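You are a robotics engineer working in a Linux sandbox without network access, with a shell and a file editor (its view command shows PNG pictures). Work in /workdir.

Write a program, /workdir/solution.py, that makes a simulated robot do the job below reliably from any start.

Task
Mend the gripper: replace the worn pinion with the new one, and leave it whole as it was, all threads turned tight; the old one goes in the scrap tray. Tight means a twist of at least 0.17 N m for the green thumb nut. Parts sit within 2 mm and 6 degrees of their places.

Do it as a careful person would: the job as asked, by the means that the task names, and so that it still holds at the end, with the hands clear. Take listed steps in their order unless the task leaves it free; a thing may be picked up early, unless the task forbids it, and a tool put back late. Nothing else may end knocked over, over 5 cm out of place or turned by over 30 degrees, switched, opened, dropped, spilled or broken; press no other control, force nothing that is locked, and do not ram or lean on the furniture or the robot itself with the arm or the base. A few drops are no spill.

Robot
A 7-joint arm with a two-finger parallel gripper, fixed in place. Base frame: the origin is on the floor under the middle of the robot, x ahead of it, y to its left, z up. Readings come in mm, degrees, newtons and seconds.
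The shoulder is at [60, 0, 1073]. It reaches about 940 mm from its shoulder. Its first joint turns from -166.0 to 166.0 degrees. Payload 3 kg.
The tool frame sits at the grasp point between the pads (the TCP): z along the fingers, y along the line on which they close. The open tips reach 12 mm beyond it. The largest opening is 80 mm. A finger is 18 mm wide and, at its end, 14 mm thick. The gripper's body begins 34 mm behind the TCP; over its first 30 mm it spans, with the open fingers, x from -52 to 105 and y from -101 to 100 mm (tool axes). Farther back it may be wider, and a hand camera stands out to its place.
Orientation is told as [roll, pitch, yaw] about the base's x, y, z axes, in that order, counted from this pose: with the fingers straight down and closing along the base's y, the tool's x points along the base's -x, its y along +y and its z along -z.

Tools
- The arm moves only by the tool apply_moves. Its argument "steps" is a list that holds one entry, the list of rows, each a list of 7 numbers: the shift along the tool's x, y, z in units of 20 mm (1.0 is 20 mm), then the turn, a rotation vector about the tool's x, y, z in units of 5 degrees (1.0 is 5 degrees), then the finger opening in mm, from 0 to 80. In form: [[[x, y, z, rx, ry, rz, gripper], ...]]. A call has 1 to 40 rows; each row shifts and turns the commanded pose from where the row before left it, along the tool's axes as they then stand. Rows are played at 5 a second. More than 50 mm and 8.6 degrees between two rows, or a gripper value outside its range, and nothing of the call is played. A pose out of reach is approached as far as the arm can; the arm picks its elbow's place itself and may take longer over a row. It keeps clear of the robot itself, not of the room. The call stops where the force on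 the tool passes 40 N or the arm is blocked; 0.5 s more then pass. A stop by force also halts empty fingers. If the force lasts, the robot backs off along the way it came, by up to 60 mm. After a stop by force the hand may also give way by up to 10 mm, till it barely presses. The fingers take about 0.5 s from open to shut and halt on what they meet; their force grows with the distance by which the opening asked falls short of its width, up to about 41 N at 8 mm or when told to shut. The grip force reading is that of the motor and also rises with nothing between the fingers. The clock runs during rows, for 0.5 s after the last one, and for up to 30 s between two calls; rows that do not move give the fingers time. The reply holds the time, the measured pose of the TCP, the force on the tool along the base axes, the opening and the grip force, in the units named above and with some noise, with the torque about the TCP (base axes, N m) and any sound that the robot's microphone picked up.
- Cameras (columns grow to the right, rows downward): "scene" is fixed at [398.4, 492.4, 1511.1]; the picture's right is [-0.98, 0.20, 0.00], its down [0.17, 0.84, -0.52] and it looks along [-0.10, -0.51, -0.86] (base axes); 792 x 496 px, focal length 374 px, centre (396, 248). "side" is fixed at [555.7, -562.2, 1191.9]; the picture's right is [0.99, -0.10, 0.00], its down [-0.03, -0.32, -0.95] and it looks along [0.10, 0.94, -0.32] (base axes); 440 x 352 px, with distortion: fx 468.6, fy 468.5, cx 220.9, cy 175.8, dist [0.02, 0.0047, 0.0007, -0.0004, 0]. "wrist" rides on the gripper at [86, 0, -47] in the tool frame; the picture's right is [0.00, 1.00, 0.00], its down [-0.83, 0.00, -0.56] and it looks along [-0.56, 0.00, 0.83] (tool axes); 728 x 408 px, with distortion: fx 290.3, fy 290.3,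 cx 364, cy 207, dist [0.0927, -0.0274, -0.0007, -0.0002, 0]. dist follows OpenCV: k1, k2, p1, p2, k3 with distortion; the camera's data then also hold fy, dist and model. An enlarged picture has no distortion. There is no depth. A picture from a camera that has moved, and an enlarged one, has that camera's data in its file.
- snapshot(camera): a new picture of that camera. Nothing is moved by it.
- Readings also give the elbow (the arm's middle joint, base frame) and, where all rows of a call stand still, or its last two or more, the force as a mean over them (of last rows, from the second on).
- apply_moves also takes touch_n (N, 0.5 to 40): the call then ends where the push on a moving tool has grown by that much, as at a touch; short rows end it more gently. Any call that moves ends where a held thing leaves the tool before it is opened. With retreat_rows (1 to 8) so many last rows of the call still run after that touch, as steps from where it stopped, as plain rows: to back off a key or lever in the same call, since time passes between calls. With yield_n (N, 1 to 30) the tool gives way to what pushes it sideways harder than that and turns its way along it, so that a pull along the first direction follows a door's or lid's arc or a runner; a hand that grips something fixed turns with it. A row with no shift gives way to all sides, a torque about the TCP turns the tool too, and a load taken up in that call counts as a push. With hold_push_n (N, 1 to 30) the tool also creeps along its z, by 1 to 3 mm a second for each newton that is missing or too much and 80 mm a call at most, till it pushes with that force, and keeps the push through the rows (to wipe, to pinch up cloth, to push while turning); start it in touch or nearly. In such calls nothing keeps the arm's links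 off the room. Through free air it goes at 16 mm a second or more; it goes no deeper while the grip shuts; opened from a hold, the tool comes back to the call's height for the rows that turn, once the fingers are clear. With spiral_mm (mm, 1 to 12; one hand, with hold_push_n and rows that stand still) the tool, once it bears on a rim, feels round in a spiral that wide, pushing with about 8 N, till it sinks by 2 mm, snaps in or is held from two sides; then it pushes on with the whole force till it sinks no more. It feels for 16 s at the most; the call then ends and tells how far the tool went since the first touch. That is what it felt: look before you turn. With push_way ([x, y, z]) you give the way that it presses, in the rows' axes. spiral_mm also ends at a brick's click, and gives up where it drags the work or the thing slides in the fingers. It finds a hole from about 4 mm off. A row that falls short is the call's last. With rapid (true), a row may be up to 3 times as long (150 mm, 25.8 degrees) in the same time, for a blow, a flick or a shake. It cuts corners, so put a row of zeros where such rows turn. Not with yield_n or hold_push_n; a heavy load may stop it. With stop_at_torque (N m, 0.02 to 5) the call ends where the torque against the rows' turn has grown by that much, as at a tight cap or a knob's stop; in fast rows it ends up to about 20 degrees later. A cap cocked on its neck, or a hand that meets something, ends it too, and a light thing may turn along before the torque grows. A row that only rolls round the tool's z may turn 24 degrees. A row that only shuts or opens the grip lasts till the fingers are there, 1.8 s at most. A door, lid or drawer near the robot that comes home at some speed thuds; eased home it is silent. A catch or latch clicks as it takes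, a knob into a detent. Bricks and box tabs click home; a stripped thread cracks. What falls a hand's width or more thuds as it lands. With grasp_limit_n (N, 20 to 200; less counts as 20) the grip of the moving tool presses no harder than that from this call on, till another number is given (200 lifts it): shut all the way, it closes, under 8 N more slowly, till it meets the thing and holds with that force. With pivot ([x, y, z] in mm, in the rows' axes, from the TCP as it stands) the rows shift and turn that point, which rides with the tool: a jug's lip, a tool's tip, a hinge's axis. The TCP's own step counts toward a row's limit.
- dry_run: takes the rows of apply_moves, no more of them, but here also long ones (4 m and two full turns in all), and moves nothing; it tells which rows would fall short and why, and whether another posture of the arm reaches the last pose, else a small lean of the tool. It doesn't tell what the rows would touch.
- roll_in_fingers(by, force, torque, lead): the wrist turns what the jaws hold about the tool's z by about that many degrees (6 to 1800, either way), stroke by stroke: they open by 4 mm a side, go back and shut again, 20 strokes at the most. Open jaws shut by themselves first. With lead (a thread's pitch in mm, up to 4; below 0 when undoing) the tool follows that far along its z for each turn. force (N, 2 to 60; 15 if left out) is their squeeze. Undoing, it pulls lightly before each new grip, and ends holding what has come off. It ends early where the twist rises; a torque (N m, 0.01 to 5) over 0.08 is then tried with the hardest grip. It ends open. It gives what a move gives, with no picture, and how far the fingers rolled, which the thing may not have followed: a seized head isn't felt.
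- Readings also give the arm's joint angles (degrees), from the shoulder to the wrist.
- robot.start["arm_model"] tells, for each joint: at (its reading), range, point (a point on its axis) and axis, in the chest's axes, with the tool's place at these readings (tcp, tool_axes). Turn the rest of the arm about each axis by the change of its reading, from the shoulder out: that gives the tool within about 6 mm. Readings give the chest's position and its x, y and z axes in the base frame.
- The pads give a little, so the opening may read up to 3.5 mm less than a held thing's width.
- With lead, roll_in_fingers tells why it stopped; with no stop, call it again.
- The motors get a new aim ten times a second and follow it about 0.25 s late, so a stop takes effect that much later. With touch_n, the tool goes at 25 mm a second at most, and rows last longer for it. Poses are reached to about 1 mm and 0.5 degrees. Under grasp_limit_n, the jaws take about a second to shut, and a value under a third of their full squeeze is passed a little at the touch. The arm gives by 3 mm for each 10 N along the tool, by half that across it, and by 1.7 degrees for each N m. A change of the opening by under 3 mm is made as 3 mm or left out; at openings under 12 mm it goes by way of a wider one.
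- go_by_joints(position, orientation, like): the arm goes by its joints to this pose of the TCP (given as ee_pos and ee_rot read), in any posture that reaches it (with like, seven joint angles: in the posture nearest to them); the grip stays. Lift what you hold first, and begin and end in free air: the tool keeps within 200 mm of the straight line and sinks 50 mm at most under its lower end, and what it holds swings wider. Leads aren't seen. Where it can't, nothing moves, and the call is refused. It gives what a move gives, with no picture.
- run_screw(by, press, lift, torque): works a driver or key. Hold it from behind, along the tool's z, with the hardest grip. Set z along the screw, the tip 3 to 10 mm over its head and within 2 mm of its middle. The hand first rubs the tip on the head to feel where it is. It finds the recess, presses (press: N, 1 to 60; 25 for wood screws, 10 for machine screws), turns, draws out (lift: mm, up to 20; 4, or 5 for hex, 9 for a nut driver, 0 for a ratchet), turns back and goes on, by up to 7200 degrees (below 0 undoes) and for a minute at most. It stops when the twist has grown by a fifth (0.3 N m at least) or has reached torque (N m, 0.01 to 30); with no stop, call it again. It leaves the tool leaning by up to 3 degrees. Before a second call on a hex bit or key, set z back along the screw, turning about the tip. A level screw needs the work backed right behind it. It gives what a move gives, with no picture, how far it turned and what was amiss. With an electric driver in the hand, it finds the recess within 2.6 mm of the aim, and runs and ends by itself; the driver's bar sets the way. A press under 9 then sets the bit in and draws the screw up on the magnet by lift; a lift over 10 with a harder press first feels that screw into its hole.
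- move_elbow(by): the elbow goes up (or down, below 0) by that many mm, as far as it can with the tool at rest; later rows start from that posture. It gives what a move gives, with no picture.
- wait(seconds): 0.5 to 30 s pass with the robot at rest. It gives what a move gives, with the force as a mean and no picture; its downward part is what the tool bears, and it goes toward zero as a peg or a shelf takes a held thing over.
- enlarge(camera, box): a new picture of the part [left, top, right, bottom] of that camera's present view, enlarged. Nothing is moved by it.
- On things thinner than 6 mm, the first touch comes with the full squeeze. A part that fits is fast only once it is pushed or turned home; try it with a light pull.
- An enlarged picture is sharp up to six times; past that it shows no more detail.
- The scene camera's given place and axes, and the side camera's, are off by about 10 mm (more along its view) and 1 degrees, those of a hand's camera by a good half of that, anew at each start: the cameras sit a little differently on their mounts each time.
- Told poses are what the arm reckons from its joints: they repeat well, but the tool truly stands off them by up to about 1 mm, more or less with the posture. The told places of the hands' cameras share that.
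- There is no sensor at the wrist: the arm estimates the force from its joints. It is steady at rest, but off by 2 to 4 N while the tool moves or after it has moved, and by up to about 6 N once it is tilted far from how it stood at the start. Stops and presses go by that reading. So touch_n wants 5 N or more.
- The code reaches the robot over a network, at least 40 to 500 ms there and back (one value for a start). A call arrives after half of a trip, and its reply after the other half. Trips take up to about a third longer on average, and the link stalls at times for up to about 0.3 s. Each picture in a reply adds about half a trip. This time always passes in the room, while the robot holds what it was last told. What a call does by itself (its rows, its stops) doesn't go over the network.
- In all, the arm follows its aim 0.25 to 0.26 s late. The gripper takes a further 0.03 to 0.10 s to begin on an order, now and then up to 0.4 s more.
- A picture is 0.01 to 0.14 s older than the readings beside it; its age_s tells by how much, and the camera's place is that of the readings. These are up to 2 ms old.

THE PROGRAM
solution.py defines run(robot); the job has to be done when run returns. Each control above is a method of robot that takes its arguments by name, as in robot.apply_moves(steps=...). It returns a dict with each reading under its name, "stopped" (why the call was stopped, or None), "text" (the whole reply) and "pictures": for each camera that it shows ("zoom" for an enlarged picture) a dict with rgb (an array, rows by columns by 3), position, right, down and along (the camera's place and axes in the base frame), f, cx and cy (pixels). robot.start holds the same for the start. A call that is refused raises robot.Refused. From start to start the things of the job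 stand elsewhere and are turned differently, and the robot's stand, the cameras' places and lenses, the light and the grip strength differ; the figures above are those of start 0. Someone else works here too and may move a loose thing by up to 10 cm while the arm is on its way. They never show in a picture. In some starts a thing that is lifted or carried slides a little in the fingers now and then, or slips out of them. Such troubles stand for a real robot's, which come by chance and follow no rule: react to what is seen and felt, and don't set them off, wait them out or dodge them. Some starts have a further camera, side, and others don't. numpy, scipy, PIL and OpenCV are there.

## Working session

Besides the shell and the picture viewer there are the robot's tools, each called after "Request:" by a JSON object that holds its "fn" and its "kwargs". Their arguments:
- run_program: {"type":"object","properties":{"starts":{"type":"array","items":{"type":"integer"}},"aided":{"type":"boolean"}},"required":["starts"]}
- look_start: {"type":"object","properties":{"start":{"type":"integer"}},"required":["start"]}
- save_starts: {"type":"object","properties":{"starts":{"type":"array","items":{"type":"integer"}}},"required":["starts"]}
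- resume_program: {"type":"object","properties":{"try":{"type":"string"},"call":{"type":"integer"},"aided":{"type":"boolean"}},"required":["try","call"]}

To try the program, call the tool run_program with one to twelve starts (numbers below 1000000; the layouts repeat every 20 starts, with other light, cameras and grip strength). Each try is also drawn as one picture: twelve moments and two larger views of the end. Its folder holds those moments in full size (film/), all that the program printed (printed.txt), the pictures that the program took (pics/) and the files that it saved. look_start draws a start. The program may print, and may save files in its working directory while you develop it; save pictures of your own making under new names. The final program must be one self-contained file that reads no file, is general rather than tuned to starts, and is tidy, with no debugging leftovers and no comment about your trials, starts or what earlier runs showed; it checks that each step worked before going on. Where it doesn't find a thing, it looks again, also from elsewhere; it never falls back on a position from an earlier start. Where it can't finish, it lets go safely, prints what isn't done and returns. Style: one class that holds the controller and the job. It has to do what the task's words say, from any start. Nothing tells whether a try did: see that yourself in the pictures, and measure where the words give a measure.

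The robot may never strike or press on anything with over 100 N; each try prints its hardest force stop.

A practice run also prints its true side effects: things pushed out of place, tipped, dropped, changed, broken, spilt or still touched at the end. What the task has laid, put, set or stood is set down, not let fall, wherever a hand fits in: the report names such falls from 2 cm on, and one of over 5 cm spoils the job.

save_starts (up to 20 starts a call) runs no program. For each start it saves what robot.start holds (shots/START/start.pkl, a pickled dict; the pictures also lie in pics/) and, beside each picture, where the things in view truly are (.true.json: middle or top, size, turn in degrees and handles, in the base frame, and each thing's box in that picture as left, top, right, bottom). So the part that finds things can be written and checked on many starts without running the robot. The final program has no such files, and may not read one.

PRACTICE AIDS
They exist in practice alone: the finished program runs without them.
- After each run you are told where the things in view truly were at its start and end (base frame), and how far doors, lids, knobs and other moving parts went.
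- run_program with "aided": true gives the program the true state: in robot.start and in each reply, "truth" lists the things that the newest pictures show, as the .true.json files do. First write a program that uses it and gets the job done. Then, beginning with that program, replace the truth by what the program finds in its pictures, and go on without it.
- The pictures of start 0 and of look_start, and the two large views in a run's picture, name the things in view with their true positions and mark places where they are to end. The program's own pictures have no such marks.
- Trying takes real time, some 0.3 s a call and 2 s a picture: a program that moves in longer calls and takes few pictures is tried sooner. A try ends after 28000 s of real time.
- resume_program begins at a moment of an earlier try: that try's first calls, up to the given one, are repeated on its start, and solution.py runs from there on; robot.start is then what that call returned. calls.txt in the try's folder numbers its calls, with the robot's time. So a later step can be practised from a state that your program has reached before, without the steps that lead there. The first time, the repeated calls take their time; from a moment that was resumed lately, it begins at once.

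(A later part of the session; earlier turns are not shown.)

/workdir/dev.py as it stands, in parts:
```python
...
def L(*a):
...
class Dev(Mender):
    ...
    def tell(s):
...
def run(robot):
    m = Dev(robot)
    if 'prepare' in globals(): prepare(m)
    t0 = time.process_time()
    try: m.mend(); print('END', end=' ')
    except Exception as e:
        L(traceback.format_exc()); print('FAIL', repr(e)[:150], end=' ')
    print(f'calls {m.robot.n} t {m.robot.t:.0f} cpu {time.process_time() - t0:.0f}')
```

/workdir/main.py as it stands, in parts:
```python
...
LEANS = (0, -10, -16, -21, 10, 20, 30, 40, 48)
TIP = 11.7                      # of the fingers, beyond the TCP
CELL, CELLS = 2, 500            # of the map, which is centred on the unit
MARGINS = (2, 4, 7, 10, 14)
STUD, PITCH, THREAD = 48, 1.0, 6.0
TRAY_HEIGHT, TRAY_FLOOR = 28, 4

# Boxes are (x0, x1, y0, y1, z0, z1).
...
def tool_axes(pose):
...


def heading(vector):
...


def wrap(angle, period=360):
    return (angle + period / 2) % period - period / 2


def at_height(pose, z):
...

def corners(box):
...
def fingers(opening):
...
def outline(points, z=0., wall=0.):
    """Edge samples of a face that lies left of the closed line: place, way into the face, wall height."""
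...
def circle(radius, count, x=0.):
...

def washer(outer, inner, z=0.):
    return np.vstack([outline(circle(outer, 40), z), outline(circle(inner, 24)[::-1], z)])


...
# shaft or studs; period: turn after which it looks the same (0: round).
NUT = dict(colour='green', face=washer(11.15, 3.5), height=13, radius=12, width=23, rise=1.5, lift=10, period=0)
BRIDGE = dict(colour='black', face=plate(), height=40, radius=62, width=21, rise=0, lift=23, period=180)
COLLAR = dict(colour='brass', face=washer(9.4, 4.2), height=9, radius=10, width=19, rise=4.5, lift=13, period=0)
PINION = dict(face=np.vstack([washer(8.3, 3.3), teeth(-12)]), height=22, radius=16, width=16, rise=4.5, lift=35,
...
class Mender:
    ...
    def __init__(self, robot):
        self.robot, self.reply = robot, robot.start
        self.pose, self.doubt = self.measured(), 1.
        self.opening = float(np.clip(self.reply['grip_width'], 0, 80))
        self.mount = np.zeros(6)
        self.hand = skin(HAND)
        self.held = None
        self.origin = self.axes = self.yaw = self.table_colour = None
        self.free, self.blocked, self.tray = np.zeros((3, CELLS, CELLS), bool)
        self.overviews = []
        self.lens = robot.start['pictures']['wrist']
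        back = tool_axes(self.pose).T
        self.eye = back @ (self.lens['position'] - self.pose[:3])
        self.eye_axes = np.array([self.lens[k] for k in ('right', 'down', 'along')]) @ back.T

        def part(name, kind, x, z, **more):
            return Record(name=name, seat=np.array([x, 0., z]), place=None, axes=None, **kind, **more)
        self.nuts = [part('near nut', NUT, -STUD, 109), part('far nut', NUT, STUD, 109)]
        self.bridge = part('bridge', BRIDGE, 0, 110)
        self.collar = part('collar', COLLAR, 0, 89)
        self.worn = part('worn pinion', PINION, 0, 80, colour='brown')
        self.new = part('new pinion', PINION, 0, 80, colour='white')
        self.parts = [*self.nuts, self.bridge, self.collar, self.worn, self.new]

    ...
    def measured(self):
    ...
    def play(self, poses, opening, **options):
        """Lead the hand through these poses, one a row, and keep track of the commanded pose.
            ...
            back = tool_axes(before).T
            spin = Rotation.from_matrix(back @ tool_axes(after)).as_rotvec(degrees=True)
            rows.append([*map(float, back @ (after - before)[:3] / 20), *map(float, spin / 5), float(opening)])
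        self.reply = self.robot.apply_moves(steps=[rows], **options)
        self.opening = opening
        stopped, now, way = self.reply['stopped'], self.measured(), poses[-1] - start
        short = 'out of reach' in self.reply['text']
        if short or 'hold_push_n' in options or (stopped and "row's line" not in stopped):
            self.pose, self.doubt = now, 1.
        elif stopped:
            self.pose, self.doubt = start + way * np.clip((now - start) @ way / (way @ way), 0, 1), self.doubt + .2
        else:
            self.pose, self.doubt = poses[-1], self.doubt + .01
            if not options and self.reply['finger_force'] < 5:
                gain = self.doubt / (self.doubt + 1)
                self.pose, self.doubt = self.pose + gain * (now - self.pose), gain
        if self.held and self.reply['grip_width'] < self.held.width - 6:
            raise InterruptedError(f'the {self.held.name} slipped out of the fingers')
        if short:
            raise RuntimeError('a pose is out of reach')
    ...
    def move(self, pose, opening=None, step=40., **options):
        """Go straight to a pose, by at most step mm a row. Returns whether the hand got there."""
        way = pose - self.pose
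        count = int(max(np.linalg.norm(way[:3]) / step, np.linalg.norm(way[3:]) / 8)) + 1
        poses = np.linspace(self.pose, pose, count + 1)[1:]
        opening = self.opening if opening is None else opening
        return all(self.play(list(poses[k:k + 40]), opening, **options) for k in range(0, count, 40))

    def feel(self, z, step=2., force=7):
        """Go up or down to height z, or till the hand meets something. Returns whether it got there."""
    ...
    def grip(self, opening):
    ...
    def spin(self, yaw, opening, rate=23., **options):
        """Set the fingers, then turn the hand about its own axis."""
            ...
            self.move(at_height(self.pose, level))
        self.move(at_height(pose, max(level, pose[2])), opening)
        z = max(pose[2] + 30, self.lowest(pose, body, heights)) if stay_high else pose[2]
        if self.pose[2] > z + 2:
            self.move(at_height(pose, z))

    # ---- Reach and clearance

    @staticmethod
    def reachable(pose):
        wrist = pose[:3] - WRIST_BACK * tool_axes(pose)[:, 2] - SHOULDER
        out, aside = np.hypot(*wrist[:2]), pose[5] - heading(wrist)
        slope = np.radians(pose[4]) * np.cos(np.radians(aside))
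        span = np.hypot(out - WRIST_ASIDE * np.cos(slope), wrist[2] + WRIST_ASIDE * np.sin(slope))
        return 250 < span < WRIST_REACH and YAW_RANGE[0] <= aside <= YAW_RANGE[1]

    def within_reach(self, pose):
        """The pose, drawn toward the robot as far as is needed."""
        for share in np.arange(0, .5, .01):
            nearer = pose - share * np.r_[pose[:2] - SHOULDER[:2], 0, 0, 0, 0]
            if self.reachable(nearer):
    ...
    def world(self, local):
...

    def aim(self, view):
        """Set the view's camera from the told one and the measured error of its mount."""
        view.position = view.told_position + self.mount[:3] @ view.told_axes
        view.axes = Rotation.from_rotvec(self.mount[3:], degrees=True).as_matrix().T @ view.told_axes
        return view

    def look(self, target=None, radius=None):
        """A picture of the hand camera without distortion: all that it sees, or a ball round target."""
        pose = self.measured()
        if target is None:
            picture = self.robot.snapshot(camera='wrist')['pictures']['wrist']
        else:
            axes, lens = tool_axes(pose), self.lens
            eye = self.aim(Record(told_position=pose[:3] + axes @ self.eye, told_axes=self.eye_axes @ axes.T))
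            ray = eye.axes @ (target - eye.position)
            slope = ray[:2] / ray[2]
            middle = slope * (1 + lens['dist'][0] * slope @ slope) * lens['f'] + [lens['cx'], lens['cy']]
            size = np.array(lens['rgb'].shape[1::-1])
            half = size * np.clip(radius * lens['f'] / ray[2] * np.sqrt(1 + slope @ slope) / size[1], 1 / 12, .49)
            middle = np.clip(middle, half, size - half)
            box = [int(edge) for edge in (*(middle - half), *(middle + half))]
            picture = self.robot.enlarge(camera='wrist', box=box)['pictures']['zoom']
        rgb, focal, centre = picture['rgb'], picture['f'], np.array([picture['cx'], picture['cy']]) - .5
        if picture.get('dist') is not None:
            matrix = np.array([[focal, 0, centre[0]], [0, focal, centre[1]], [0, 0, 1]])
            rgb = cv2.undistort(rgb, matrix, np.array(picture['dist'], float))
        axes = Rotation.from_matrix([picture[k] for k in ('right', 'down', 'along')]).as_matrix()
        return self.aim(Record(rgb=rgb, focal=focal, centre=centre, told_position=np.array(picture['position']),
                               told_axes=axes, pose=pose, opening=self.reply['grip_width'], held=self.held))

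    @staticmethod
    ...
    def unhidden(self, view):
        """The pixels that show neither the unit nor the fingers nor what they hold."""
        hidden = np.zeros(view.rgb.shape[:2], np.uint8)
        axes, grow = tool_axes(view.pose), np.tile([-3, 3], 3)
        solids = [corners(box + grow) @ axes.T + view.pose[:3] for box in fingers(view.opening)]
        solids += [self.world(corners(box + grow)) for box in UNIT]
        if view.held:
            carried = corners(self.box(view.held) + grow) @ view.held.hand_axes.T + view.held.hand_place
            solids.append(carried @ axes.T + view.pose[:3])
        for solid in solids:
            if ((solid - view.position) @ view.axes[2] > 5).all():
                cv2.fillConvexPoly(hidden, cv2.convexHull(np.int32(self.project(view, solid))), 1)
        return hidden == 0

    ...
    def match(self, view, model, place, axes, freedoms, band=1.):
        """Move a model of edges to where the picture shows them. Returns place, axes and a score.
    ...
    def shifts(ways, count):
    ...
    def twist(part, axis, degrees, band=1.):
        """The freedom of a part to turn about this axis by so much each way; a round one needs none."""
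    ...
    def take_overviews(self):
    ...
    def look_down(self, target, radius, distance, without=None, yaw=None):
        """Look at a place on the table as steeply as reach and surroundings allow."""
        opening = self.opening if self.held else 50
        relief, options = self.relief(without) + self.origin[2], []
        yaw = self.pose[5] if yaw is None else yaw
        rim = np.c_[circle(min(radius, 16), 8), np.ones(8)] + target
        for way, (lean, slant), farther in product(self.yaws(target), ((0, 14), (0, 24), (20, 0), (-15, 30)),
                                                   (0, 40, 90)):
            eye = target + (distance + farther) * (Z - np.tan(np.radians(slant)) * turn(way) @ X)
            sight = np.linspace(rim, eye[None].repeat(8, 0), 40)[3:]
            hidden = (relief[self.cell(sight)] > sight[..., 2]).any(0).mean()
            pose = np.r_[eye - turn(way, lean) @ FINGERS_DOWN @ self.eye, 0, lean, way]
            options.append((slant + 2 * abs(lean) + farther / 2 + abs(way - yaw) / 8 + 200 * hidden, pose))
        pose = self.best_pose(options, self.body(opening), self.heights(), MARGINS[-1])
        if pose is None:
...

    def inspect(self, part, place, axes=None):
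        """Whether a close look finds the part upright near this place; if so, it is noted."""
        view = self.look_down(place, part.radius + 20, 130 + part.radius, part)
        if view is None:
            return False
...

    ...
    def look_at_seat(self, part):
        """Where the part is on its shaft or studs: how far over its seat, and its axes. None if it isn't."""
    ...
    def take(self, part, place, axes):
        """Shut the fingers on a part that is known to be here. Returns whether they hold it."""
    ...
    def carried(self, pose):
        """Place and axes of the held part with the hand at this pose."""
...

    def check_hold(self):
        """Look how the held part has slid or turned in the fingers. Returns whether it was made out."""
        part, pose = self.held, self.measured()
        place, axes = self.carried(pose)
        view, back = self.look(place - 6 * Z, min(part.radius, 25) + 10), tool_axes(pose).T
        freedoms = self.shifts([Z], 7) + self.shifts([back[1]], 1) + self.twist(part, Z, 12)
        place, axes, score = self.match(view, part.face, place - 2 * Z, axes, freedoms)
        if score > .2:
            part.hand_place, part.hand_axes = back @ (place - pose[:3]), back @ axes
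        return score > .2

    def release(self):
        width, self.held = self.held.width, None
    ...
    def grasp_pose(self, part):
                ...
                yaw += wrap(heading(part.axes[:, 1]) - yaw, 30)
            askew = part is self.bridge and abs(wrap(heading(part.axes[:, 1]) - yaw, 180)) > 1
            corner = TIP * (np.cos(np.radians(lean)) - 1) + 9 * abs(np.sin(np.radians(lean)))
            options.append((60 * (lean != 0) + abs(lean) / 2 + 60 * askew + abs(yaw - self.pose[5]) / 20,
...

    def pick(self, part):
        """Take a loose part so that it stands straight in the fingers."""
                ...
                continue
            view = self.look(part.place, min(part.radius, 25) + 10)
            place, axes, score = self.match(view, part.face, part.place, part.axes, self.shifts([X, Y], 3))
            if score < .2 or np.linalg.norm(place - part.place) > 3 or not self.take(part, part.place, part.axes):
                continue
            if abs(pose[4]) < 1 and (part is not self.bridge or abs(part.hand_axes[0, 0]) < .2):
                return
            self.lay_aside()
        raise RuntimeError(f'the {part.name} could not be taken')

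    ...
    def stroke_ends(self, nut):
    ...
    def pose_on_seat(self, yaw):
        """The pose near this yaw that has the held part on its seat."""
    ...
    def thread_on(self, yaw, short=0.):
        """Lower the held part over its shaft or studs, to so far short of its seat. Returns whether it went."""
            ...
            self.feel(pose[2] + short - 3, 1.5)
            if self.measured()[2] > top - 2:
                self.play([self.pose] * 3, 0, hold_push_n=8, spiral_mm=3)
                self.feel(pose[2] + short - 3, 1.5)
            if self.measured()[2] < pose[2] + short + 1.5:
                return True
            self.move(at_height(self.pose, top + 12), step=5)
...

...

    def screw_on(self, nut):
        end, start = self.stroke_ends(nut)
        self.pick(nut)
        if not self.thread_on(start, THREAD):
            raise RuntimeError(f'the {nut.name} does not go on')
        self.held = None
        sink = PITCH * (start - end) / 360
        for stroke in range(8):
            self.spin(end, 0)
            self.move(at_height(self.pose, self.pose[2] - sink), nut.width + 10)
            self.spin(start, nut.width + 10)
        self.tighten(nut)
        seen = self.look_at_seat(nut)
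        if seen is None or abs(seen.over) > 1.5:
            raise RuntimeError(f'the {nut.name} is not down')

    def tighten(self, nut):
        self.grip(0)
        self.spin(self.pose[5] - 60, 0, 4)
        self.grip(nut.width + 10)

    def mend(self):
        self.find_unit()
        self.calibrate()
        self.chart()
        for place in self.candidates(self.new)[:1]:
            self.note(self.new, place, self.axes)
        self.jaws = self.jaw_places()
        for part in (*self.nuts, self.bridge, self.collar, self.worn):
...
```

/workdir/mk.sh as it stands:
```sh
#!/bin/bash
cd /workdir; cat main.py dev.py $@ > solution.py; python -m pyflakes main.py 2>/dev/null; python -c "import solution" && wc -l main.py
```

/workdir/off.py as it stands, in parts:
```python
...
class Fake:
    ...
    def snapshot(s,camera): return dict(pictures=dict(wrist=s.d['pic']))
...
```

```bash
cd /workdir; grep -A3 "^#302" runs/013_start0/log.txt | head -1| cut -c150-; grep -B9 "^#281" runs/013_start0/log.txt | cut -c1-150; grep -E "^#(9[0-9]|10[0-2]) " runs/013_start0/log.txt | cut -c1-150; cd runs/013_start4; python ../../mont.py ../../v/a.png 4 490 0.75 m034_jaw* m119* m133* m148* m159* m164* m169* m176* m181* m186* m191* m198* m200* m205* m217* m224*
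```

```text
 force on the tool passed its limit at 57 N (the readings are from after the stop); the commanded pose is now the measured one
== thread_on 
#274 530s travel<thread_on [44.4 139.8 149.5] [-0.1 0.1 -43.2] F[0.7 -1.8 0.6] Mz0.04 w22.5 g41 
#275 537s travel<thread_on [47.5 -0.2 148.6] [0.1 0.0 -149.4] F[1.0 -0.8 0.9] Mz0.02 w22.5 g41 
#276 look check_hold<thread_on
   match check_hold v276 at[48.15 -0.88 148.62] d[-0.13 -0.51 3.13] yaw -0.3 score 0.40 col 1.00 err[-0.5 -0.7 0.2] tilt0
#277 539s thread_on<screw_on [47.1 0.8 130.6] [0.1 0.0 -149.3] F[-0.7 -0.9 0.1] Mz0.13 w22.5 g41 
#278 540s feel<thread_on [47.3 0.3 121.7] [0.1 0.0 -149.3] F[0.3 -1.2 1.2] Mz0.13 w22.5 g41 
#279 542s feel<thread_on [47.2 0.4 119.1] [0.0 -0.1 -149.3] F[-0.5 -2.2 0.9] Mz0.02 w22.5 g41 stopped in row 6: TOUCH
#280 547s thread_on<screw_on [46.3 0.5 114.6] [0.1 0.0 -149.4] F[-0.9 -1.8 7.3] Mz0.05 w22.5 g41 stopped in row 3: it sank and bears again, or is held
#281 548s feel<thread_on [46.3 0.5 114.6] [0.1 0.0 -149.3] F[-1.7 -2.3 5.4] Mz0.06 w22.5 g41 
#90 192s unscrew<remove [48.0 -0.0 114.1] [-0.1 0.0 -149.2] F[1.1 -0.9 0.1] Mz0.05 w32.4 g0 
#91 196s spin<unscrew [48.3 0.3 114.0] [0.1 -0.1 -67.3] F[0.5 -1.2 0.2] Mz0.12 w32.4 g0 
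#92 200s spin<unscrew [48.1 -0.1 114.8] [-0.1 0.1 -148.9] F[-0.2 -2.0 -0.2] Mz-0.01 w22.8 g41 
#93 201s unscrew<remove [48.2 -0.0 114.7] [-0.1 0.1 -148.8] F[-0.8 -1.7 -0.2] Mz-0.02 w32.9 g0 
#94 204s spin<unscrew [47.7 -0.5 115.5] [0.2 0.2 -67.7] F[1.5 -1.2 0.6] Mz-0.06 w32.9 g0 
#95 208s spin<unscrew [47.8 0.2 116.0] [0.1 0.2 -148.8] F[-4.0 -6.1 2.7] Mz0.0 w23.0 g42 
#96 209s grip<take [47.8 0.2 116.0] [0.1 0.2 -148.8] F[-3.8 -6.1 2.7] Mz0.03 w23.0 g41 
#97 211s feel<unscrew [47.8 0.2 116.0] [0.3 0.1 -148.8] F[-0.9 -3.9 -2.1] Mz0.0 w23.0 g41 stopped in row 8: TOUCH
#98 212s unscrew<remove [48.5 0.6 116.1] [0.3 0.1 -148.8] F[0.5 -1.6 0.6] Mz0.04 w32.9 g0 
#99 216s spin<unscrew [47.8 0.7 115.4] [0.0 0.0 -67.2] F[0.4 -1.1 0.3] Mz0.18 w32.9 g0 
#100 220s spin<unscrew [48.4 0.2 116.4] [0.0 0.1 -148.9] F[-1.4 -2.0 2.3] Mz0.03 w22.5 g41 
#101 221s grip<take [48.4 0.2 116.4] [0.0 0.1 -149.0] F[-0.7 -1.2 1.8] Mz0.03 w22.5 g41 
#102 223s feel<unscrew [48.5 0.1 125.1] [0.0 0.1 -149.0] F[0.9 -1.4 -0.8] Mz-0.07 w22.5 g41 
```

View /workdir/v/a.png

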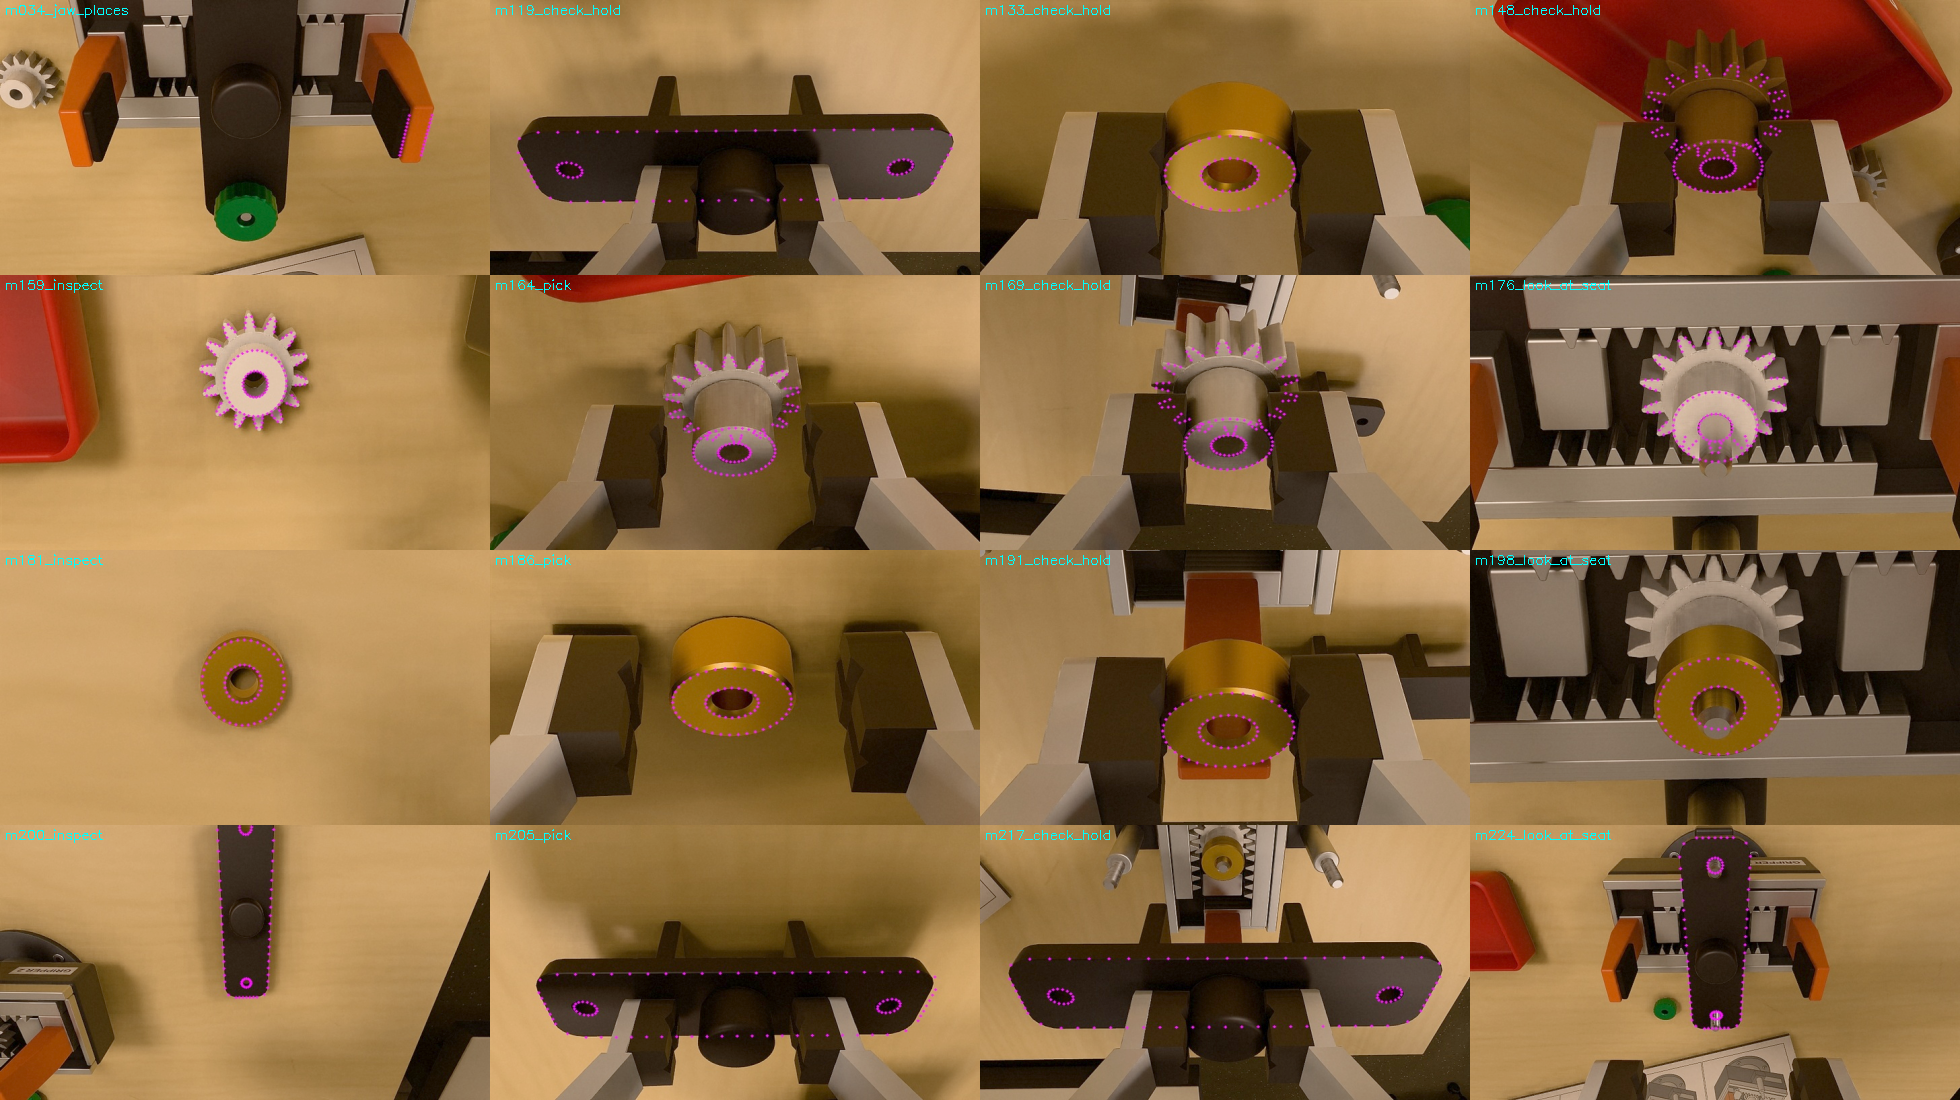

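```bash
cd /workdir; grep -E "^#(25[89]|26[0-6]|30[3-9]|31[01]) " runs/013_start4/log.txt | cut -c1-120; grep -E "^#280" runs/013_start0/log.txt | cut -c100-; grep -E "^#(3[7-9]|4[0-4]) " runs/013_start4/log.txt | cut -c1-120; grep -n -A36 "^spin.*g4[0-9]" runs/011_start4/log.txt | tail -0; awk '/n0_k6/{f=1} {print}' runs/011_start4/log.txt | grep -E "^spin|TRUTH nut|^roll" | tail -68 | head -36 | sed -E 's/p\[[^]]*\] //; s/; nut.*//; s/q3.*//' | paste - - | cut -c1-170
```

```text
#258 459s spin<screw_on [-47.8 -0.6 109.5] [0.1 -0.1 -75.2] F[0.9 2.3 -1.2] Mz-0.01 w23.0 g44 
#259 460s screw_on<mend [-48.2 0.2 109.4] [0.1 -0.1 -74.7] F[-1.3 1.4 -0.5] Mz0.0 w32.9 g0 
#260 463s spin<screw_on [-48.6 0.3 109.7] [0.1 0.2 -156.5] F[-0.5 1.1 -1.2] Mz-0.03 w32.9 g0 
#261 467s spin<screw_on [-47.6 -0.4 109.6] [0.1 0.2 -74.3] F[5.2 2.6 -0.6] Mz0.35 w22.6 g44 
#262 469s screw_on<mend [-47.8 0.5 108.6] [0.0 0.2 -74.8] F[0.0 0.9 -0.9] Mz-0.11 w32.7 g0 
#263 472s spin<screw_on [-48.0 -0.0 108.3] [0.2 -0.1 -156.5] F[-1.3 0.1 -2.2] Mz-0.09 w32.7 g0 
#264 473s grip<tighten [-47.9 0.1 108.6] [0.2 -0.1 -156.7] F[-1.3 0.3 -2.3] Mz-0.08 w22.4 g44 
#265 477s spin<tighten [-47.7 0.7 108.5] [0.0 -0.3 143.1] F[-1.7 0.8 1.2] Mz-0.09 w22.6 g44 
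#266 478s grip<tighten [-48.7 0.3 108.7] [0.0 -0.3 143.1] F[-0.5 1.6 -1.0] Mz0.03 w32.7 g0 
#303 556s spin<screw_on [47.9 -1.1 109.0] [0.4 0.1 -71.5] F[1.0 0.2 -1.2] Mz-0.04 w23.0 g44 
#304 557s screw_on<mend [47.8 0.2 108.9] [0.4 0.1 -71.3] F[-0.5 -0.5 -0.8] Mz-0.08 w32.9 g0 
#305 560s spin<screw_on [47.5 0.3 109.3] [0.0 0.0 -152.7] F[-1.7 0.4 -0.1] Mz-0.07 w32.9 g0 
#306 564s spin<screw_on [48.8 0.3 108.4] [0.3 0.2 -71.0] F[-0.4 2.1 -1.4] Mz0.34 w22.8 g44 
#307 565s screw_on<mend [47.2 0.1 107.7] [0.3 0.2 -71.1] F[-1.0 0.0 -0.3] Mz-0.1 w32.9 g0 
#308 568s spin<screw_on [47.6 0.2 107.4] [0.3 -0.1 -153.0] F[-2.4 1.8 -1.1] Mz-0.06 w32.7 g0 
#309 569s grip<tighten [47.5 -0.0 107.4] [0.3 -0.1 -153.1] F[-2.1 2.0 -1.0] Mz-0.01 w22.4 g44 
#310 573s spin<tighten [48.0 0.6 108.1] [0.0 0.1 147.0] F[-0.7 3.5 -2.1] Mz0.11 w22.4 g44 
#311 574s grip<tighten [47.3 0.3 108.1] [0.0 0.1 146.9] F[-1.1 2.4 -2.7] Mz-0.16 w32.5 g0 
opped in row 3: it sank and bears again, or is held from two sides; the commanded pose is now the measured one
#37 54s feel<reach_in [-48.4 -0.9 115.7] [0.1 0.2 -74.3] F[-0.6 0.1 0.4] Mz0.07 w33.4 g0 
#38 56s feel<reach_in [-48.2 -0.7 110.0] [0.1 0.2 -74.3] F[-0.7 0.5 0.9] Mz0.04 w33.4 g0 
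#39 59s spin<unscrew [-48.3 0.3 110.5] [0.1 -0.1 -156.5] F[-2.2 0.3 1.4] Mz-0.02 w23.0 g44 
#40 61s unscrew<remove [-48.3 -0.7 110.7] [0.1 0.0 -156.4] F[-0.7 1.2 -2.2] Mz-0.05 w32.9 g0 
#41 64s spin<unscrew [-48.6 -0.9 111.3] [0.0 0.2 -74.9] F[0.4 1.3 -1.9] Mz-0.13 w32.9 g0 
#42 68s spin<unscrew [-48.4 0.1 111.5] [0.0 -0.1 -156.7] F[-3.1 1.7 -0.1] Mz-0.11 w22.6 g44 
#43 69s unscrew<remove [-48.5 -0.1 111.2] [0.1 -0.1 -156.6] F[-1.4 1.4 -2.3] Mz-0.07 w32.7 g0 
#44 72s spin<unscrew [-48.0 -0.7 112.0] [-0.1 -0.1 -74.8] F[0.1 1.1 -2.5] Mz-0.16 w32.7 g0 
spin 342.8 r[0.0 -0.2 -74.2] F[-2.3 -0.7 -1.6] M[-0.26 -0.15 -0.06] w23.0 g25.7 	spin 346.0 r[0.0 0.0 -153.6] F[-0.4 1.0 -0.8] M[-0.04 0.1 -0.12] w33.1 g0.0 
   TRUTH nut [599 189 824] y69 t0 [818 831] 	spin 351.1 r[0.1 -0.1 -74.0] F[-0.1 -0.2 -0.9] M[0.16 -0.1 -0.04] w22.6 g25.9 
spin 355.5 r[0.0 -0.2 -153.8] F[-1.3 2.0 -0.8] M[-0.22 -0.07 -0.12] w32.7 g0.1 	   TRUTH nut [599 189 823] y150 t0 [817 830] 
spin 359.9 r[0.0 0.0 -74.1] F[-0.2 -1.9 -0.8] M[-0.15 0.0 -0.25] w23.0 g24.4 	spin 363.3 r[0.1 0.3 -153.5] F[-1.5 1.1 -1.1] M[-0.08 -0.16 -0.04] w32.9 g0.0 
   TRUTH nut [599 189 823] y-124 t0 [816 829] 	spin 367.0 r[0.0 0.0 -170.7] F[1.25 -1.0 -1.47] M[-0.22 -0.24 -0.08] w23.0 g44.4 
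   TRUTH nut [599 189 823] y-141 t0 [816 829] 	spin 368.6 r[0.1 0.1 172.0] F[1.87 0.69 -0.89] M[-0.12 -0.06 -0.07] w23.0 g43.7 
   TRUTH nut [599 189 823] y-159 t0 [816 829] 	spin 370.2 r[0.1 -0.1 155.0] F[3.06 -0.38 -1.59] M[-0.16 0.02 0.09] w23.0 g43.6 
   TRUTH nut [599 189 822] y-175 t0 [816 829] 	spin 371.8 r[0.1 -0.1 138.1] F[-1.56 -2.64 -0.21] M[0.08 -0.31 -0.13] w23.0 g44.1 
   TRUTH nut [599 189 822] y168 t0 [816 829] 	spin 373.3 r[0.0 0.1 121.0] F[-1.53 -1.68 0.1] M[-0.22 -0.13 -0.09] w23.0 g44.1 
   TRUTH nut [599 189 822] y151 t0 [816 829] 	spin 374.9 r[-0.1 -0.1 104.0] F[-0.91 -1.62 -1.35] M[-0.33 -0.31 0.07] w23.0 g44.3 
   TRUTH nut [599 189 822] y133 t0 [816 829] 	spin 376.5 r[-0.3 0.0 86.9] F[0.14 -2.25 0.63] M[-0.04 -0.23 -0.14] w23.0 g43.8 
   TRUTH nut [599 189 822] y116 t0 [816 829] 	spin 378.1 r[0.0 -0.1 69.9] F[-2.07 -2.14 -0.15] M[-0.22 -0.41 -0.12] w23.0 g43.8 
   TRUTH nut [599 189 822] y99 t0 [816 829] 	spin 379.7 r[-0.3 0.0 53.0] F[-2.39 -2.39 -0.08] M[0.0 0.03 -0.09] w23.0 g44.0 
   TRUTH nut [599 189 822] y83 t0 [816 829] 	spin 381.3 r[0.0 0.1 36.1] F[-2.77 -2.25 -0.98] M[-0.06 0.06 0.04] w23.0 g44.0 
   TRUTH nut [599 189 822] y66 t0 [816 829] 	spin 382.9 r[0.1 0.2 19.0] F[-1.38 -1.91 -0.54] M[0.08 -0.01 -0.13] w23.0 g43.6 
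   TRUTH nut [599 189 822] y49 t0 [816 829] 	spin 384.5 r[0.2 0.1 2.2] F[-1.39 -2.83 -0.83] M[-0.18 0.0 -0.06] w23.0 g43.7 
   TRUTH nut [599 189 822] y32 t0 [816 829] 	spin 386.1 r[0.3 0.1 -14.9] F[-2.61 -2.48 -2.08] M[-0.22 -0.08 -0.14] w23.0 g44.1 
   TRUTH nut [599 189 822] y15 t0 [816 829] 	spin 387.6 r[-0.1 0.3 -31.9] F[-1.32 -2.12 -0.57] M[0.2 -0.14 -0.02] w22.8 g43.8 
```

```bash
cd /workdir; grep -E "^spin|TRUTH nut|^roll" runs/011_start4/log.txt | tail -34 | head -8 | sed -E 's/p\[[^]]*\] //; s/; nut.*//; s/q3 [-0-9.]*//' | cut -c1-170;  grep -E "^roll" runs/011_start4/log.txt | cut -c1-400
cat > x1.py <<'E'
from types import SimpleNamespace
import numpy as np
def run(robot):
    out=open('log.txt','w')
    def go(rows,**k):
        r=robot.apply_moves(steps=[rows],**k)
        n=min((t for t in r['truth'] if 'nut' in t['name']),key=lambda t:np.linalg.norm(np.array(t['centre'])-r['ee_pos']))
        print(f"{r['ee_rot'][2]:.0f} nut {n['yaw']:.0f} d {(r['ee_rot'][2]-n['yaw'])%360:.0f} Mz {r['moment'][2]} w{r['grip_width']}",r['stopped'] or '',[l for l in r['text'].split('\n') if 'heard' in l] or '',file=out,flush=True)
    robot.snapshot(camera='wrist')
    go([[0,0,0,0,0,0,0]]*3)
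    go([[0,0,0,0,0,4.6,0]]*9)
    for k in range(14): go([[0,0,0,0,0,1,0]])
    go([[0,0,0,0,0,0,0]]*10)
    go([[0,0,0,0,0,0,33]]*2)
    go([[0,0,0,0,0,-4.6,33]]*9)
    go([[0,0,0,0,0,0,0]]*2)
    for k in range(14): go([[0,0,0,0,0,1,0]])
    for k in range(14): go([[0,0,0,0,0,-.6,0]])
E
cp x1.py solution.py
```

```text
   TRUTH nut [599 189 822] y15 t0 [816 829] 
spin 387.6 r[-0.1 0.3 -31.9] F[-1.32 -2.12 -0.57] M[0.2 -0.14 -0.02] w22.8 g43.8  
   TRUTH nut [599 189 822] y4 t0 [816 829] 
spin 389.2 r[-0.1 0.3 -48.6] F[-0.73 0.59 -0.6] M[0.04 -0.19 0.05] w22.4 g44.3  
   TRUTH nut [599 189 822] y-2 t0 [816 829] 
spin 390.8 r[-0.1 0.3 -65.6] F[-1.73 0.48 -1.37] M[0.05 -0.42 0.14] w22.6 g43.7  
   TRUTH nut [599 189 822] y-13 t0 [816 829] 
   TRUTH nut [599 189 822] y-13 t0 [816 829] 
roll 498.6 p[667.2 256.9 829.5] r[-0.1 -0.5 13.9] F[-1.31 0.46 0.11] M[-0.02 -0.14 -0.04] w36.5 g0.1 q3 8.6 fingers rolled: 226.0 strokes: 4 stopped: the twist at the wrist rose to the torque asked for
```

Request:
{"fn": "resume_program", "kwargs": {"try": "runs/013_start4", "call": 260, "aided": true}}

```text
start 4: the program ran to its end; ended at 509 s after 49 calls; force stops 0; side effects: gr nut0 is still touched; picture: runs/014_start4/film.png
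truly, at the start (base frame, mm): gripper jaw middle [646.0, 220.0, 811.0], turned -45.0 degrees; gripper jaw middle [620.0, 225.0, 811.0], turned 135.0 degrees; pinion middle [746.0, 169.0, 731.0], turned 63.0 degrees; gripper bridge middle [633.0, 223.0, 810.0], turned -45.0 degrees; green thumb nut middle [599.0, 189.0, 822.0], turned -45.0 degrees; green thumb nut middle [667.0, 257.0, 822.0], turned -45.0 degrees; worn pinion middle [633.0, 223.0, 789.0], turned -45.0 degrees; scrap top [803.0, 81.0, 724.0], turned -45.0 degrees
truly, at the end (base frame, mm): gripper jaw middle [646.0, 220.0, 811.0], turned -45.0 degrees; gripper jaw middle [620.0, 225.0, 811.0], turned 135.0 degrees; pinion middle [633.0, 223.0, 789.0], turned 83.0 degrees; brass collar middle [633.0, 223.0, 804.0], turned 15.0 degrees; gripper bridge middle [633.0, 223.0, 810.0], turned 135.0 degrees; green thumb nut middle [599.0, 189.0, 822.0], turned 26.0 degrees; green thumb nut middle [757.0, 274.0, 726.0], turned 10.0 degrees; worn pinion middle [811.0, 67.0, 735.0], turned -85.0 degrees; scrap top [803.0, 81.0, 724.0], turned -45.0 degrees; scrap tray middle [803.0, 81.0, 734.0], turned -45.0 degrees; gripper leaflet middle [923.0, 399.0, 853.0], turned -26.0 degrees; USB cable connector middle [699.0, -195.0, 723.0], turned -135.0 degrees; USB cable connector middle [775.0, -187.0, 723.0], turned 45.0 degrees; USB cable middle [778.0, -198.0, 722.0]
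```

```bash
cd /workdir; cat runs/014_start4/log.txt | paste - - - | column -t -s$'\t'
```

```text
bash: column: command not found
```

```bash
cd /workdir; cat runs/014_start4/log.txt | paste - - - 
```

```text
-157 nut -102 d 305 Mz 0.05 w22.8  	-4 nut 50 d 306 Mz 0.04 w22.8  	-9 nut 45 d 306 Mz -0.06 w22.8  
-14 nut 40 d 306 Mz 0.0 w22.8  	-19 nut 35 d 306 Mz -0.04 w22.8  	-24 nut 30 d 306 Mz 0.12 w22.8  
-29 nut 25 d 306 Mz 0.17 w22.8  	-34 nut 21 d 305 Mz 0.19 w22.8  	-39 nut 16 d 305 Mz 0.15 w22.8  
-44 nut 16 d 300 Mz -0.04 w23.0  	-49 nut 15 d 296 Mz 0.18 w23.0  	-54 nut 15 d 291 Mz 0.03 w22.6  
-59 nut 15 d 286 Mz 0.18 w22.4  	-64 nut 14 d 282 Mz 0.32 w22.4  	-68 nut 10 d 282 Mz 0.31 w22.4  
-73 nut 6 d 281 Mz 0.44 w22.6  	-74 nut 6 d 280 Mz 0.18 w22.6  	-74 nut 6 d 280 Mz 0.02 w32.7  
134 nut 6 d 128 Mz -0.04 w32.7  	133 nut 6 d 127 Mz 0.05 w22.6  	129 nut 5 d 124 Mz 0.27 w22.8  
124 nut 5 d 119 Mz 0.21 w23.0  	118 nut 5 d 114 Mz 0.2 w22.6  	114 nut 5 d 108 Mz 0.04 w22.4  
109 nut 5 d 104 Mz 0.23 w22.4  	104 nut 4 d 100 Mz 0.48 w22.6  	99 nut 4 d 95 Mz 0.2 w22.8  
94 nut 4 d 90 Mz 0.09 w23.0  	88 nut 4 d 84 Mz 0.05 w22.8  	83 nut 4 d 79 Mz -0.12 w22.6  
78 nut 4 d 74 Mz 0.2 w22.4  	74 nut 4 d 70 Mz 0.3 w22.6  	69 nut 3 d 66 Mz 0.32 w22.8  
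63 nut 3 d 60 Mz 0.13 w23.0  	66 nut 3 d 63 Mz -0.21 w23.0  	69 nut 4 d 65 Mz -0.05 w22.8  
72 nut 4 d 68 Mz 0.01 w22.6  	75 nut 4 d 71 Mz -0.1 w22.6  	78 nut 4 d 74 Mz -0.28 w22.4  
80 nut 4 d 76 Mz -0.46 w22.4  	83 nut 5 d 78 Mz -0.45 w22.4  	86 nut 8 d 78 Mz -0.4 w22.4  
90 nut 11 d 79 Mz -0.39 w22.4  	92 nut 14 d 78 Mz -0.22 w22.4  	96 nut 17 d 79 Mz -0.29 w22.4  
99 nut 20 d 79 Mz -0.16 w22.6  	102 nut 23 d 79 Mz -0.31 w22.6  	105 nut 26 d 79 Mz -0.18 w22.6  
```

```bash
cd /workdir && cat > ed.py <<'E'
import sys
class Ed:
    def __init__(s,f='main.py'): s.f=f; s.t=open(f).read()
    def r(s,a,b):
        assert s.t.count(a)==1,(s.t.count(a),a[:80]); s.t=s.t.replace(a,b)
    def fn(s,name,new):
        """replace a whole method"""
        import re
        m=re.search(r'^(    @staticmethod\n)?    def '+name+r'\(.*?(?=^    def |^    @|^    # ----|^def |\Z)',s.t,re.S|re.M); assert m,name
        tail=m.group(0)[len(m.group(0).rstrip('\n')):]
        s.t=s.t[:m.start()]+(new.strip('\n')+tail if new.strip() else '')+s.t[m.end():]
    def w(s): open(s.f,'w').write(s.t)
E
python - <<'E'
from ed import Ed
e=Ed()
e.r('''def washer(outer, inner, z=0.):
    return np.vstack([outline(circle(outer, 40), z), outline(circle(inner, 24)[::-1], z)])
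''','''def washer(outer, inner):
    return np.vstack([outline(circle(outer, 40)), outline(circle(inner, 24)[::-1])])
''')
e.r("face=washer(11.15, 3.5), height=13, radius=12, width=23, rise=1.5, lift=10, period=0)","face=np.vstack([washer(11.15, 3.5), outline(circle(11.8, 24), -.8, 8)]),\n           height=13, radius=12, width=23, rise=1.5, lift=10, period=0)")
e.r("face=washer(9.4, 4.2), height=9, radius=10, width=19, rise=4.5, lift=13, period=0)","face=np.vstack([washer(9.3, 4.2), outline(circle(10, 48), -.7, 7.6)]),\n              height=9, radius=10, width=19, rise=4.5, lift=13, period=0)")
e.r("period=180)","period=360)")
e.r("TIP = 11.7 ","GIVE = .3                       # of the arm along the tool, for each newton\nTIP = 11.7 ")
e.r("""            self.pose, self.doubt = now, 1.
        elif stopped:""","""            self.pose, self.doubt = now, 1.
            if 'hold_push_n' in options:
                self.pose[2] -= GIVE * max(self.reply['contact_force'][2], 0)
        elif stopped:""")
e.r("""        poses = np.linspace(self.pose, pose, count + 1)[1:]
        opening = self.opening if opening is None else opening
        return all(self.play(list(poses[k:k + 40]), opening, **options) for k in range(0, count, 40))
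""","""        poses = [*np.linspace(self.pose, pose, count + 1)[1:]] + [pose] * (not options)
        opening = self.opening if opening is None else opening
        return all(self.play(poses[k:k + 40], opening, **options) for k in range(0, len(poses), 40))
""")
e.r("""        pose = self.measured()
        if target is None:
            picture = self.robot.snapshot(camera='wrist')['pictures']['wrist']
        else:
            axes, lens = tool_axes(pose), self.lens
            eye = self.aim(Record(told_position=pose[:3] + axes @ self.eye, told_axes=self.eye_axes @ axes.T))
""","""        if target is None:
            picture = self.robot.snapshot(camera='wrist')['pictures']['wrist']
        else:
            axes, lens = tool_axes(self.pose), self.lens
            eye = self.aim(Record(told_position=self.pose[:3] + axes @ self.eye, told_axes=self.eye_axes @ axes.T))
""")
e.r("""        return self.aim(Record(rgb=rgb, focal=focal, centre=centre, told_position=np.array(picture['position']),
                               told_axes=axes, pose=pose, opening=self.reply['grip_width'], held=self.held))
""","""        position, tool = np.array(picture['position']), axes.T @ self.eye_axes
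        return self.aim(Record(rgb=rgb, focal=focal, centre=centre, told_position=position, told_axes=axes, tool=tool,
                               tcp=position - tool @ self.eye, opening=self.reply['grip_width'], held=self.held))
""")
e.r("self.eye_axes = np.array([self.lens[k] for k in ('right', 'down', 'along')]) @ back.T","self.eye_axes = self.told_axes(self.lens) @ back.T")
e.r("        axes = Rotation.from_matrix([picture[k] for k in ('right', 'down', 'along')]).as_matrix()\n","        axes = self.told_axes(picture)\n")
e.r("    def aim(self, view):","""    @staticmethod
    def told_axes(picture):
        return Rotation.from_matrix([picture[k] for k in ('right', 'down', 'along')]).as_matrix()

    def aim(self, view):""")
e.r("""        axes, grow = tool_axes(view.pose), np.tile([-3, 3], 3)
        solids = [corners(box + grow) @ axes.T + view.pose[:3] for box in fingers(view.opening)]
""","""        grow = np.tile([-3, 3], 3)
        solids = [corners(box + grow) @ view.tool.T + view.tcp for box in fingers(view.opening)]
""")
e.r("solids.append(carried @ axes.T + view.pose[:3])","solids.append(carried @ view.tool.T + view.tcp)")
e.fn('check_hold','''
    def check_hold(self):
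        """Look how the held part has slid or turned in the fingers. Returns whether it was made out."""
        part = self.held
        view = self.look(self.carried(self.pose)[0] - 6 * Z, min(part.radius, 25) + 10)
        freedoms = self.shifts([Z], 7) + self.shifts([view.tool[:, 1]], 1) + self.twist(part, Z, 12)
        place, axes, score = self.match(view, part.face, view.tcp + view.tool @ part.hand_place - 2 * Z,
                                        view.tool @ part.hand_axes, freedoms)
        if score > .18:
            part.hand_place, part.hand_axes = (place - view.tcp) @ view.tool, view.tool.T @ axes
        return score > .18
''')
e.r("""            askew = part is self.bridge and abs(wrap(heading(part.axes[:, 1]) - yaw, 180)) > 1
""","""            askew = part is self.bridge and abs(wrap(heading(part.axes[:, 1]) - yaw)) > 1
""")
e.r("""            view = self.look(part.place, min(part.radius, 25) + 10)
            place, axes, score = self.match(view, part.face, part.place, part.axes, self.shifts([X, Y], 3))
            if score < .2 or np.linalg.norm(place - part.place) > 3 or not self.take(part, part.place, part.axes):
                continue
            if abs(pose[4]) < 1 and (part is not self.bridge or abs(part.hand_axes[0, 0]) < .2):
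                return
""","""            if pose[4] == 0:
                view = self.look(part.place, min(part.radius, 25) + 10)
                place, _, score = self.match(view, part.face, part.place, part.axes, self.shifts([X, Y], 3))
                if score < .15 or np.linalg.norm(place - part.place) > 2.5:
                    continue
            if not self.take(part, part.place, part.axes):
                continue
            if pose[4] == 0 and (part is not self.bridge or part.hand_axes[1, 0] < -.95):
                return
""")
e.r("""        view = self.look_down(place, part.radius + 20, 130 + part.radius, part)
""","""        across = heading(axes[:, 1]) if part is self.bridge and axes is not None else None
        view = self.look_down(place, part.radius + 20, 130 + part.radius, part, across)
""")
e.r("""        yaw = self.pose[5] if yaw is None else yaw
""","")
e.r("""            options.append((slant + 2 * abs(lean) + farther / 2 + abs(way - yaw) / 8 + 200 * hidden, pose))
""","""            off = abs(way - self.pose[5]) / 8 if yaw is None else abs(wrap(way - yaw)) / 2
            options.append((slant + 2 * abs(lean) + farther / 2 + off + 200 * hidden, pose))
""")
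e.r("""            if self.measured()[2] > top - 2:
                self.play([self.pose] * 3, 0, hold_push_n=8, spiral_mm=3)
                self.feel(pose[2] + short - 3, 1.5)
""","""            if self.measured()[2] > top - 2:
                self.play([self.pose] * 3, 0, hold_push_n=8, spiral_mm=3)
                if self.measured()[2] > pose[2] + short + 1:
                    self.feel(pose[2] + short - 3, 1.5)
""")
e.fn('screw_on','''
    def screw_on(self, nut):
        """Set a nut on its stud, run it down stroke by stroke and turn it tight."""
        end, start = self.stroke_ends(nut)
        sink = PITCH * (start - end) / 360
        self.pick(nut)
        if not self.thread_on(start, THREAD):
            raise RuntimeError(f'the {nut.name} does not go on')
        z = self.pose_on_seat(start)[2] + THREAD - 1
        self.play([at_height(self.pose_on_seat(yaw), z) for yaw in np.linspace(start, end, 37)], 0)
        self.held = None
        strokes = int((THREAD + .2) / sink) + 1
        for stroke in range(1, strokes + 3):
            self.grip(nut.width + 10)
            over = nut.rise + max(THREAD - (stroke + .5) * sink, 0)
            self.move(np.r_[self.world(nut.seat + over * Z), 0, 0, self.pose[5]])
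            self.spin(start, nut.width + 10)
            if stroke < strokes:
                self.spin(end, 0)
            elif self.tighten(end):
                break
        else:
            raise RuntimeError(f'the {nut.name} did not get tight')
        self.grip(nut.width + 10)
        seen = self.look_at_seat(nut)
        if seen is None or abs(seen.over) > 1.5:
            raise RuntimeError(f'the {nut.name} is not down')
''')
e.fn('tighten','''
    def tighten(self, end):
        """Grip and turn on in small steps. Returns whether the twist was thrice well over the one asked."""
        slack = self.reply['moment'][2]
        self.grip(0)
        slack, count = (slack + self.reply['moment'][2]) / 2, 0
        while count < 3 and self.pose[5] - 5 > end:
            self.play([self.pose - [0, 0, 0, 0, 0, 5]], 0)
            count += self.reply['moment'][2] - slack > 1.4 * TIGHT
        return count == 3
''')
e.r("STUD, PITCH, THREAD = 48, 1.0, 6.0\n","STUD, PITCH, THREAD = 48, 1.0, 6.0\nTIGHT = .17\n")
e.w()
e=Ed('dev.py')
e.r("""        L(traceback.format_exc()); print('FAIL', repr(e)[:150], end=' ')
""","""        L(traceback.format_exc()); print('FAIL', repr(e)[:150], end=' ')
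        if isinstance(e, InterruptedError):
            m.held = None; m.pose = m.measured(); m.robot.wait(seconds=2); m.take_overviews(); m.tell()
""")
e.w()
E
./mk.sh
```

```text
986 main.py
```

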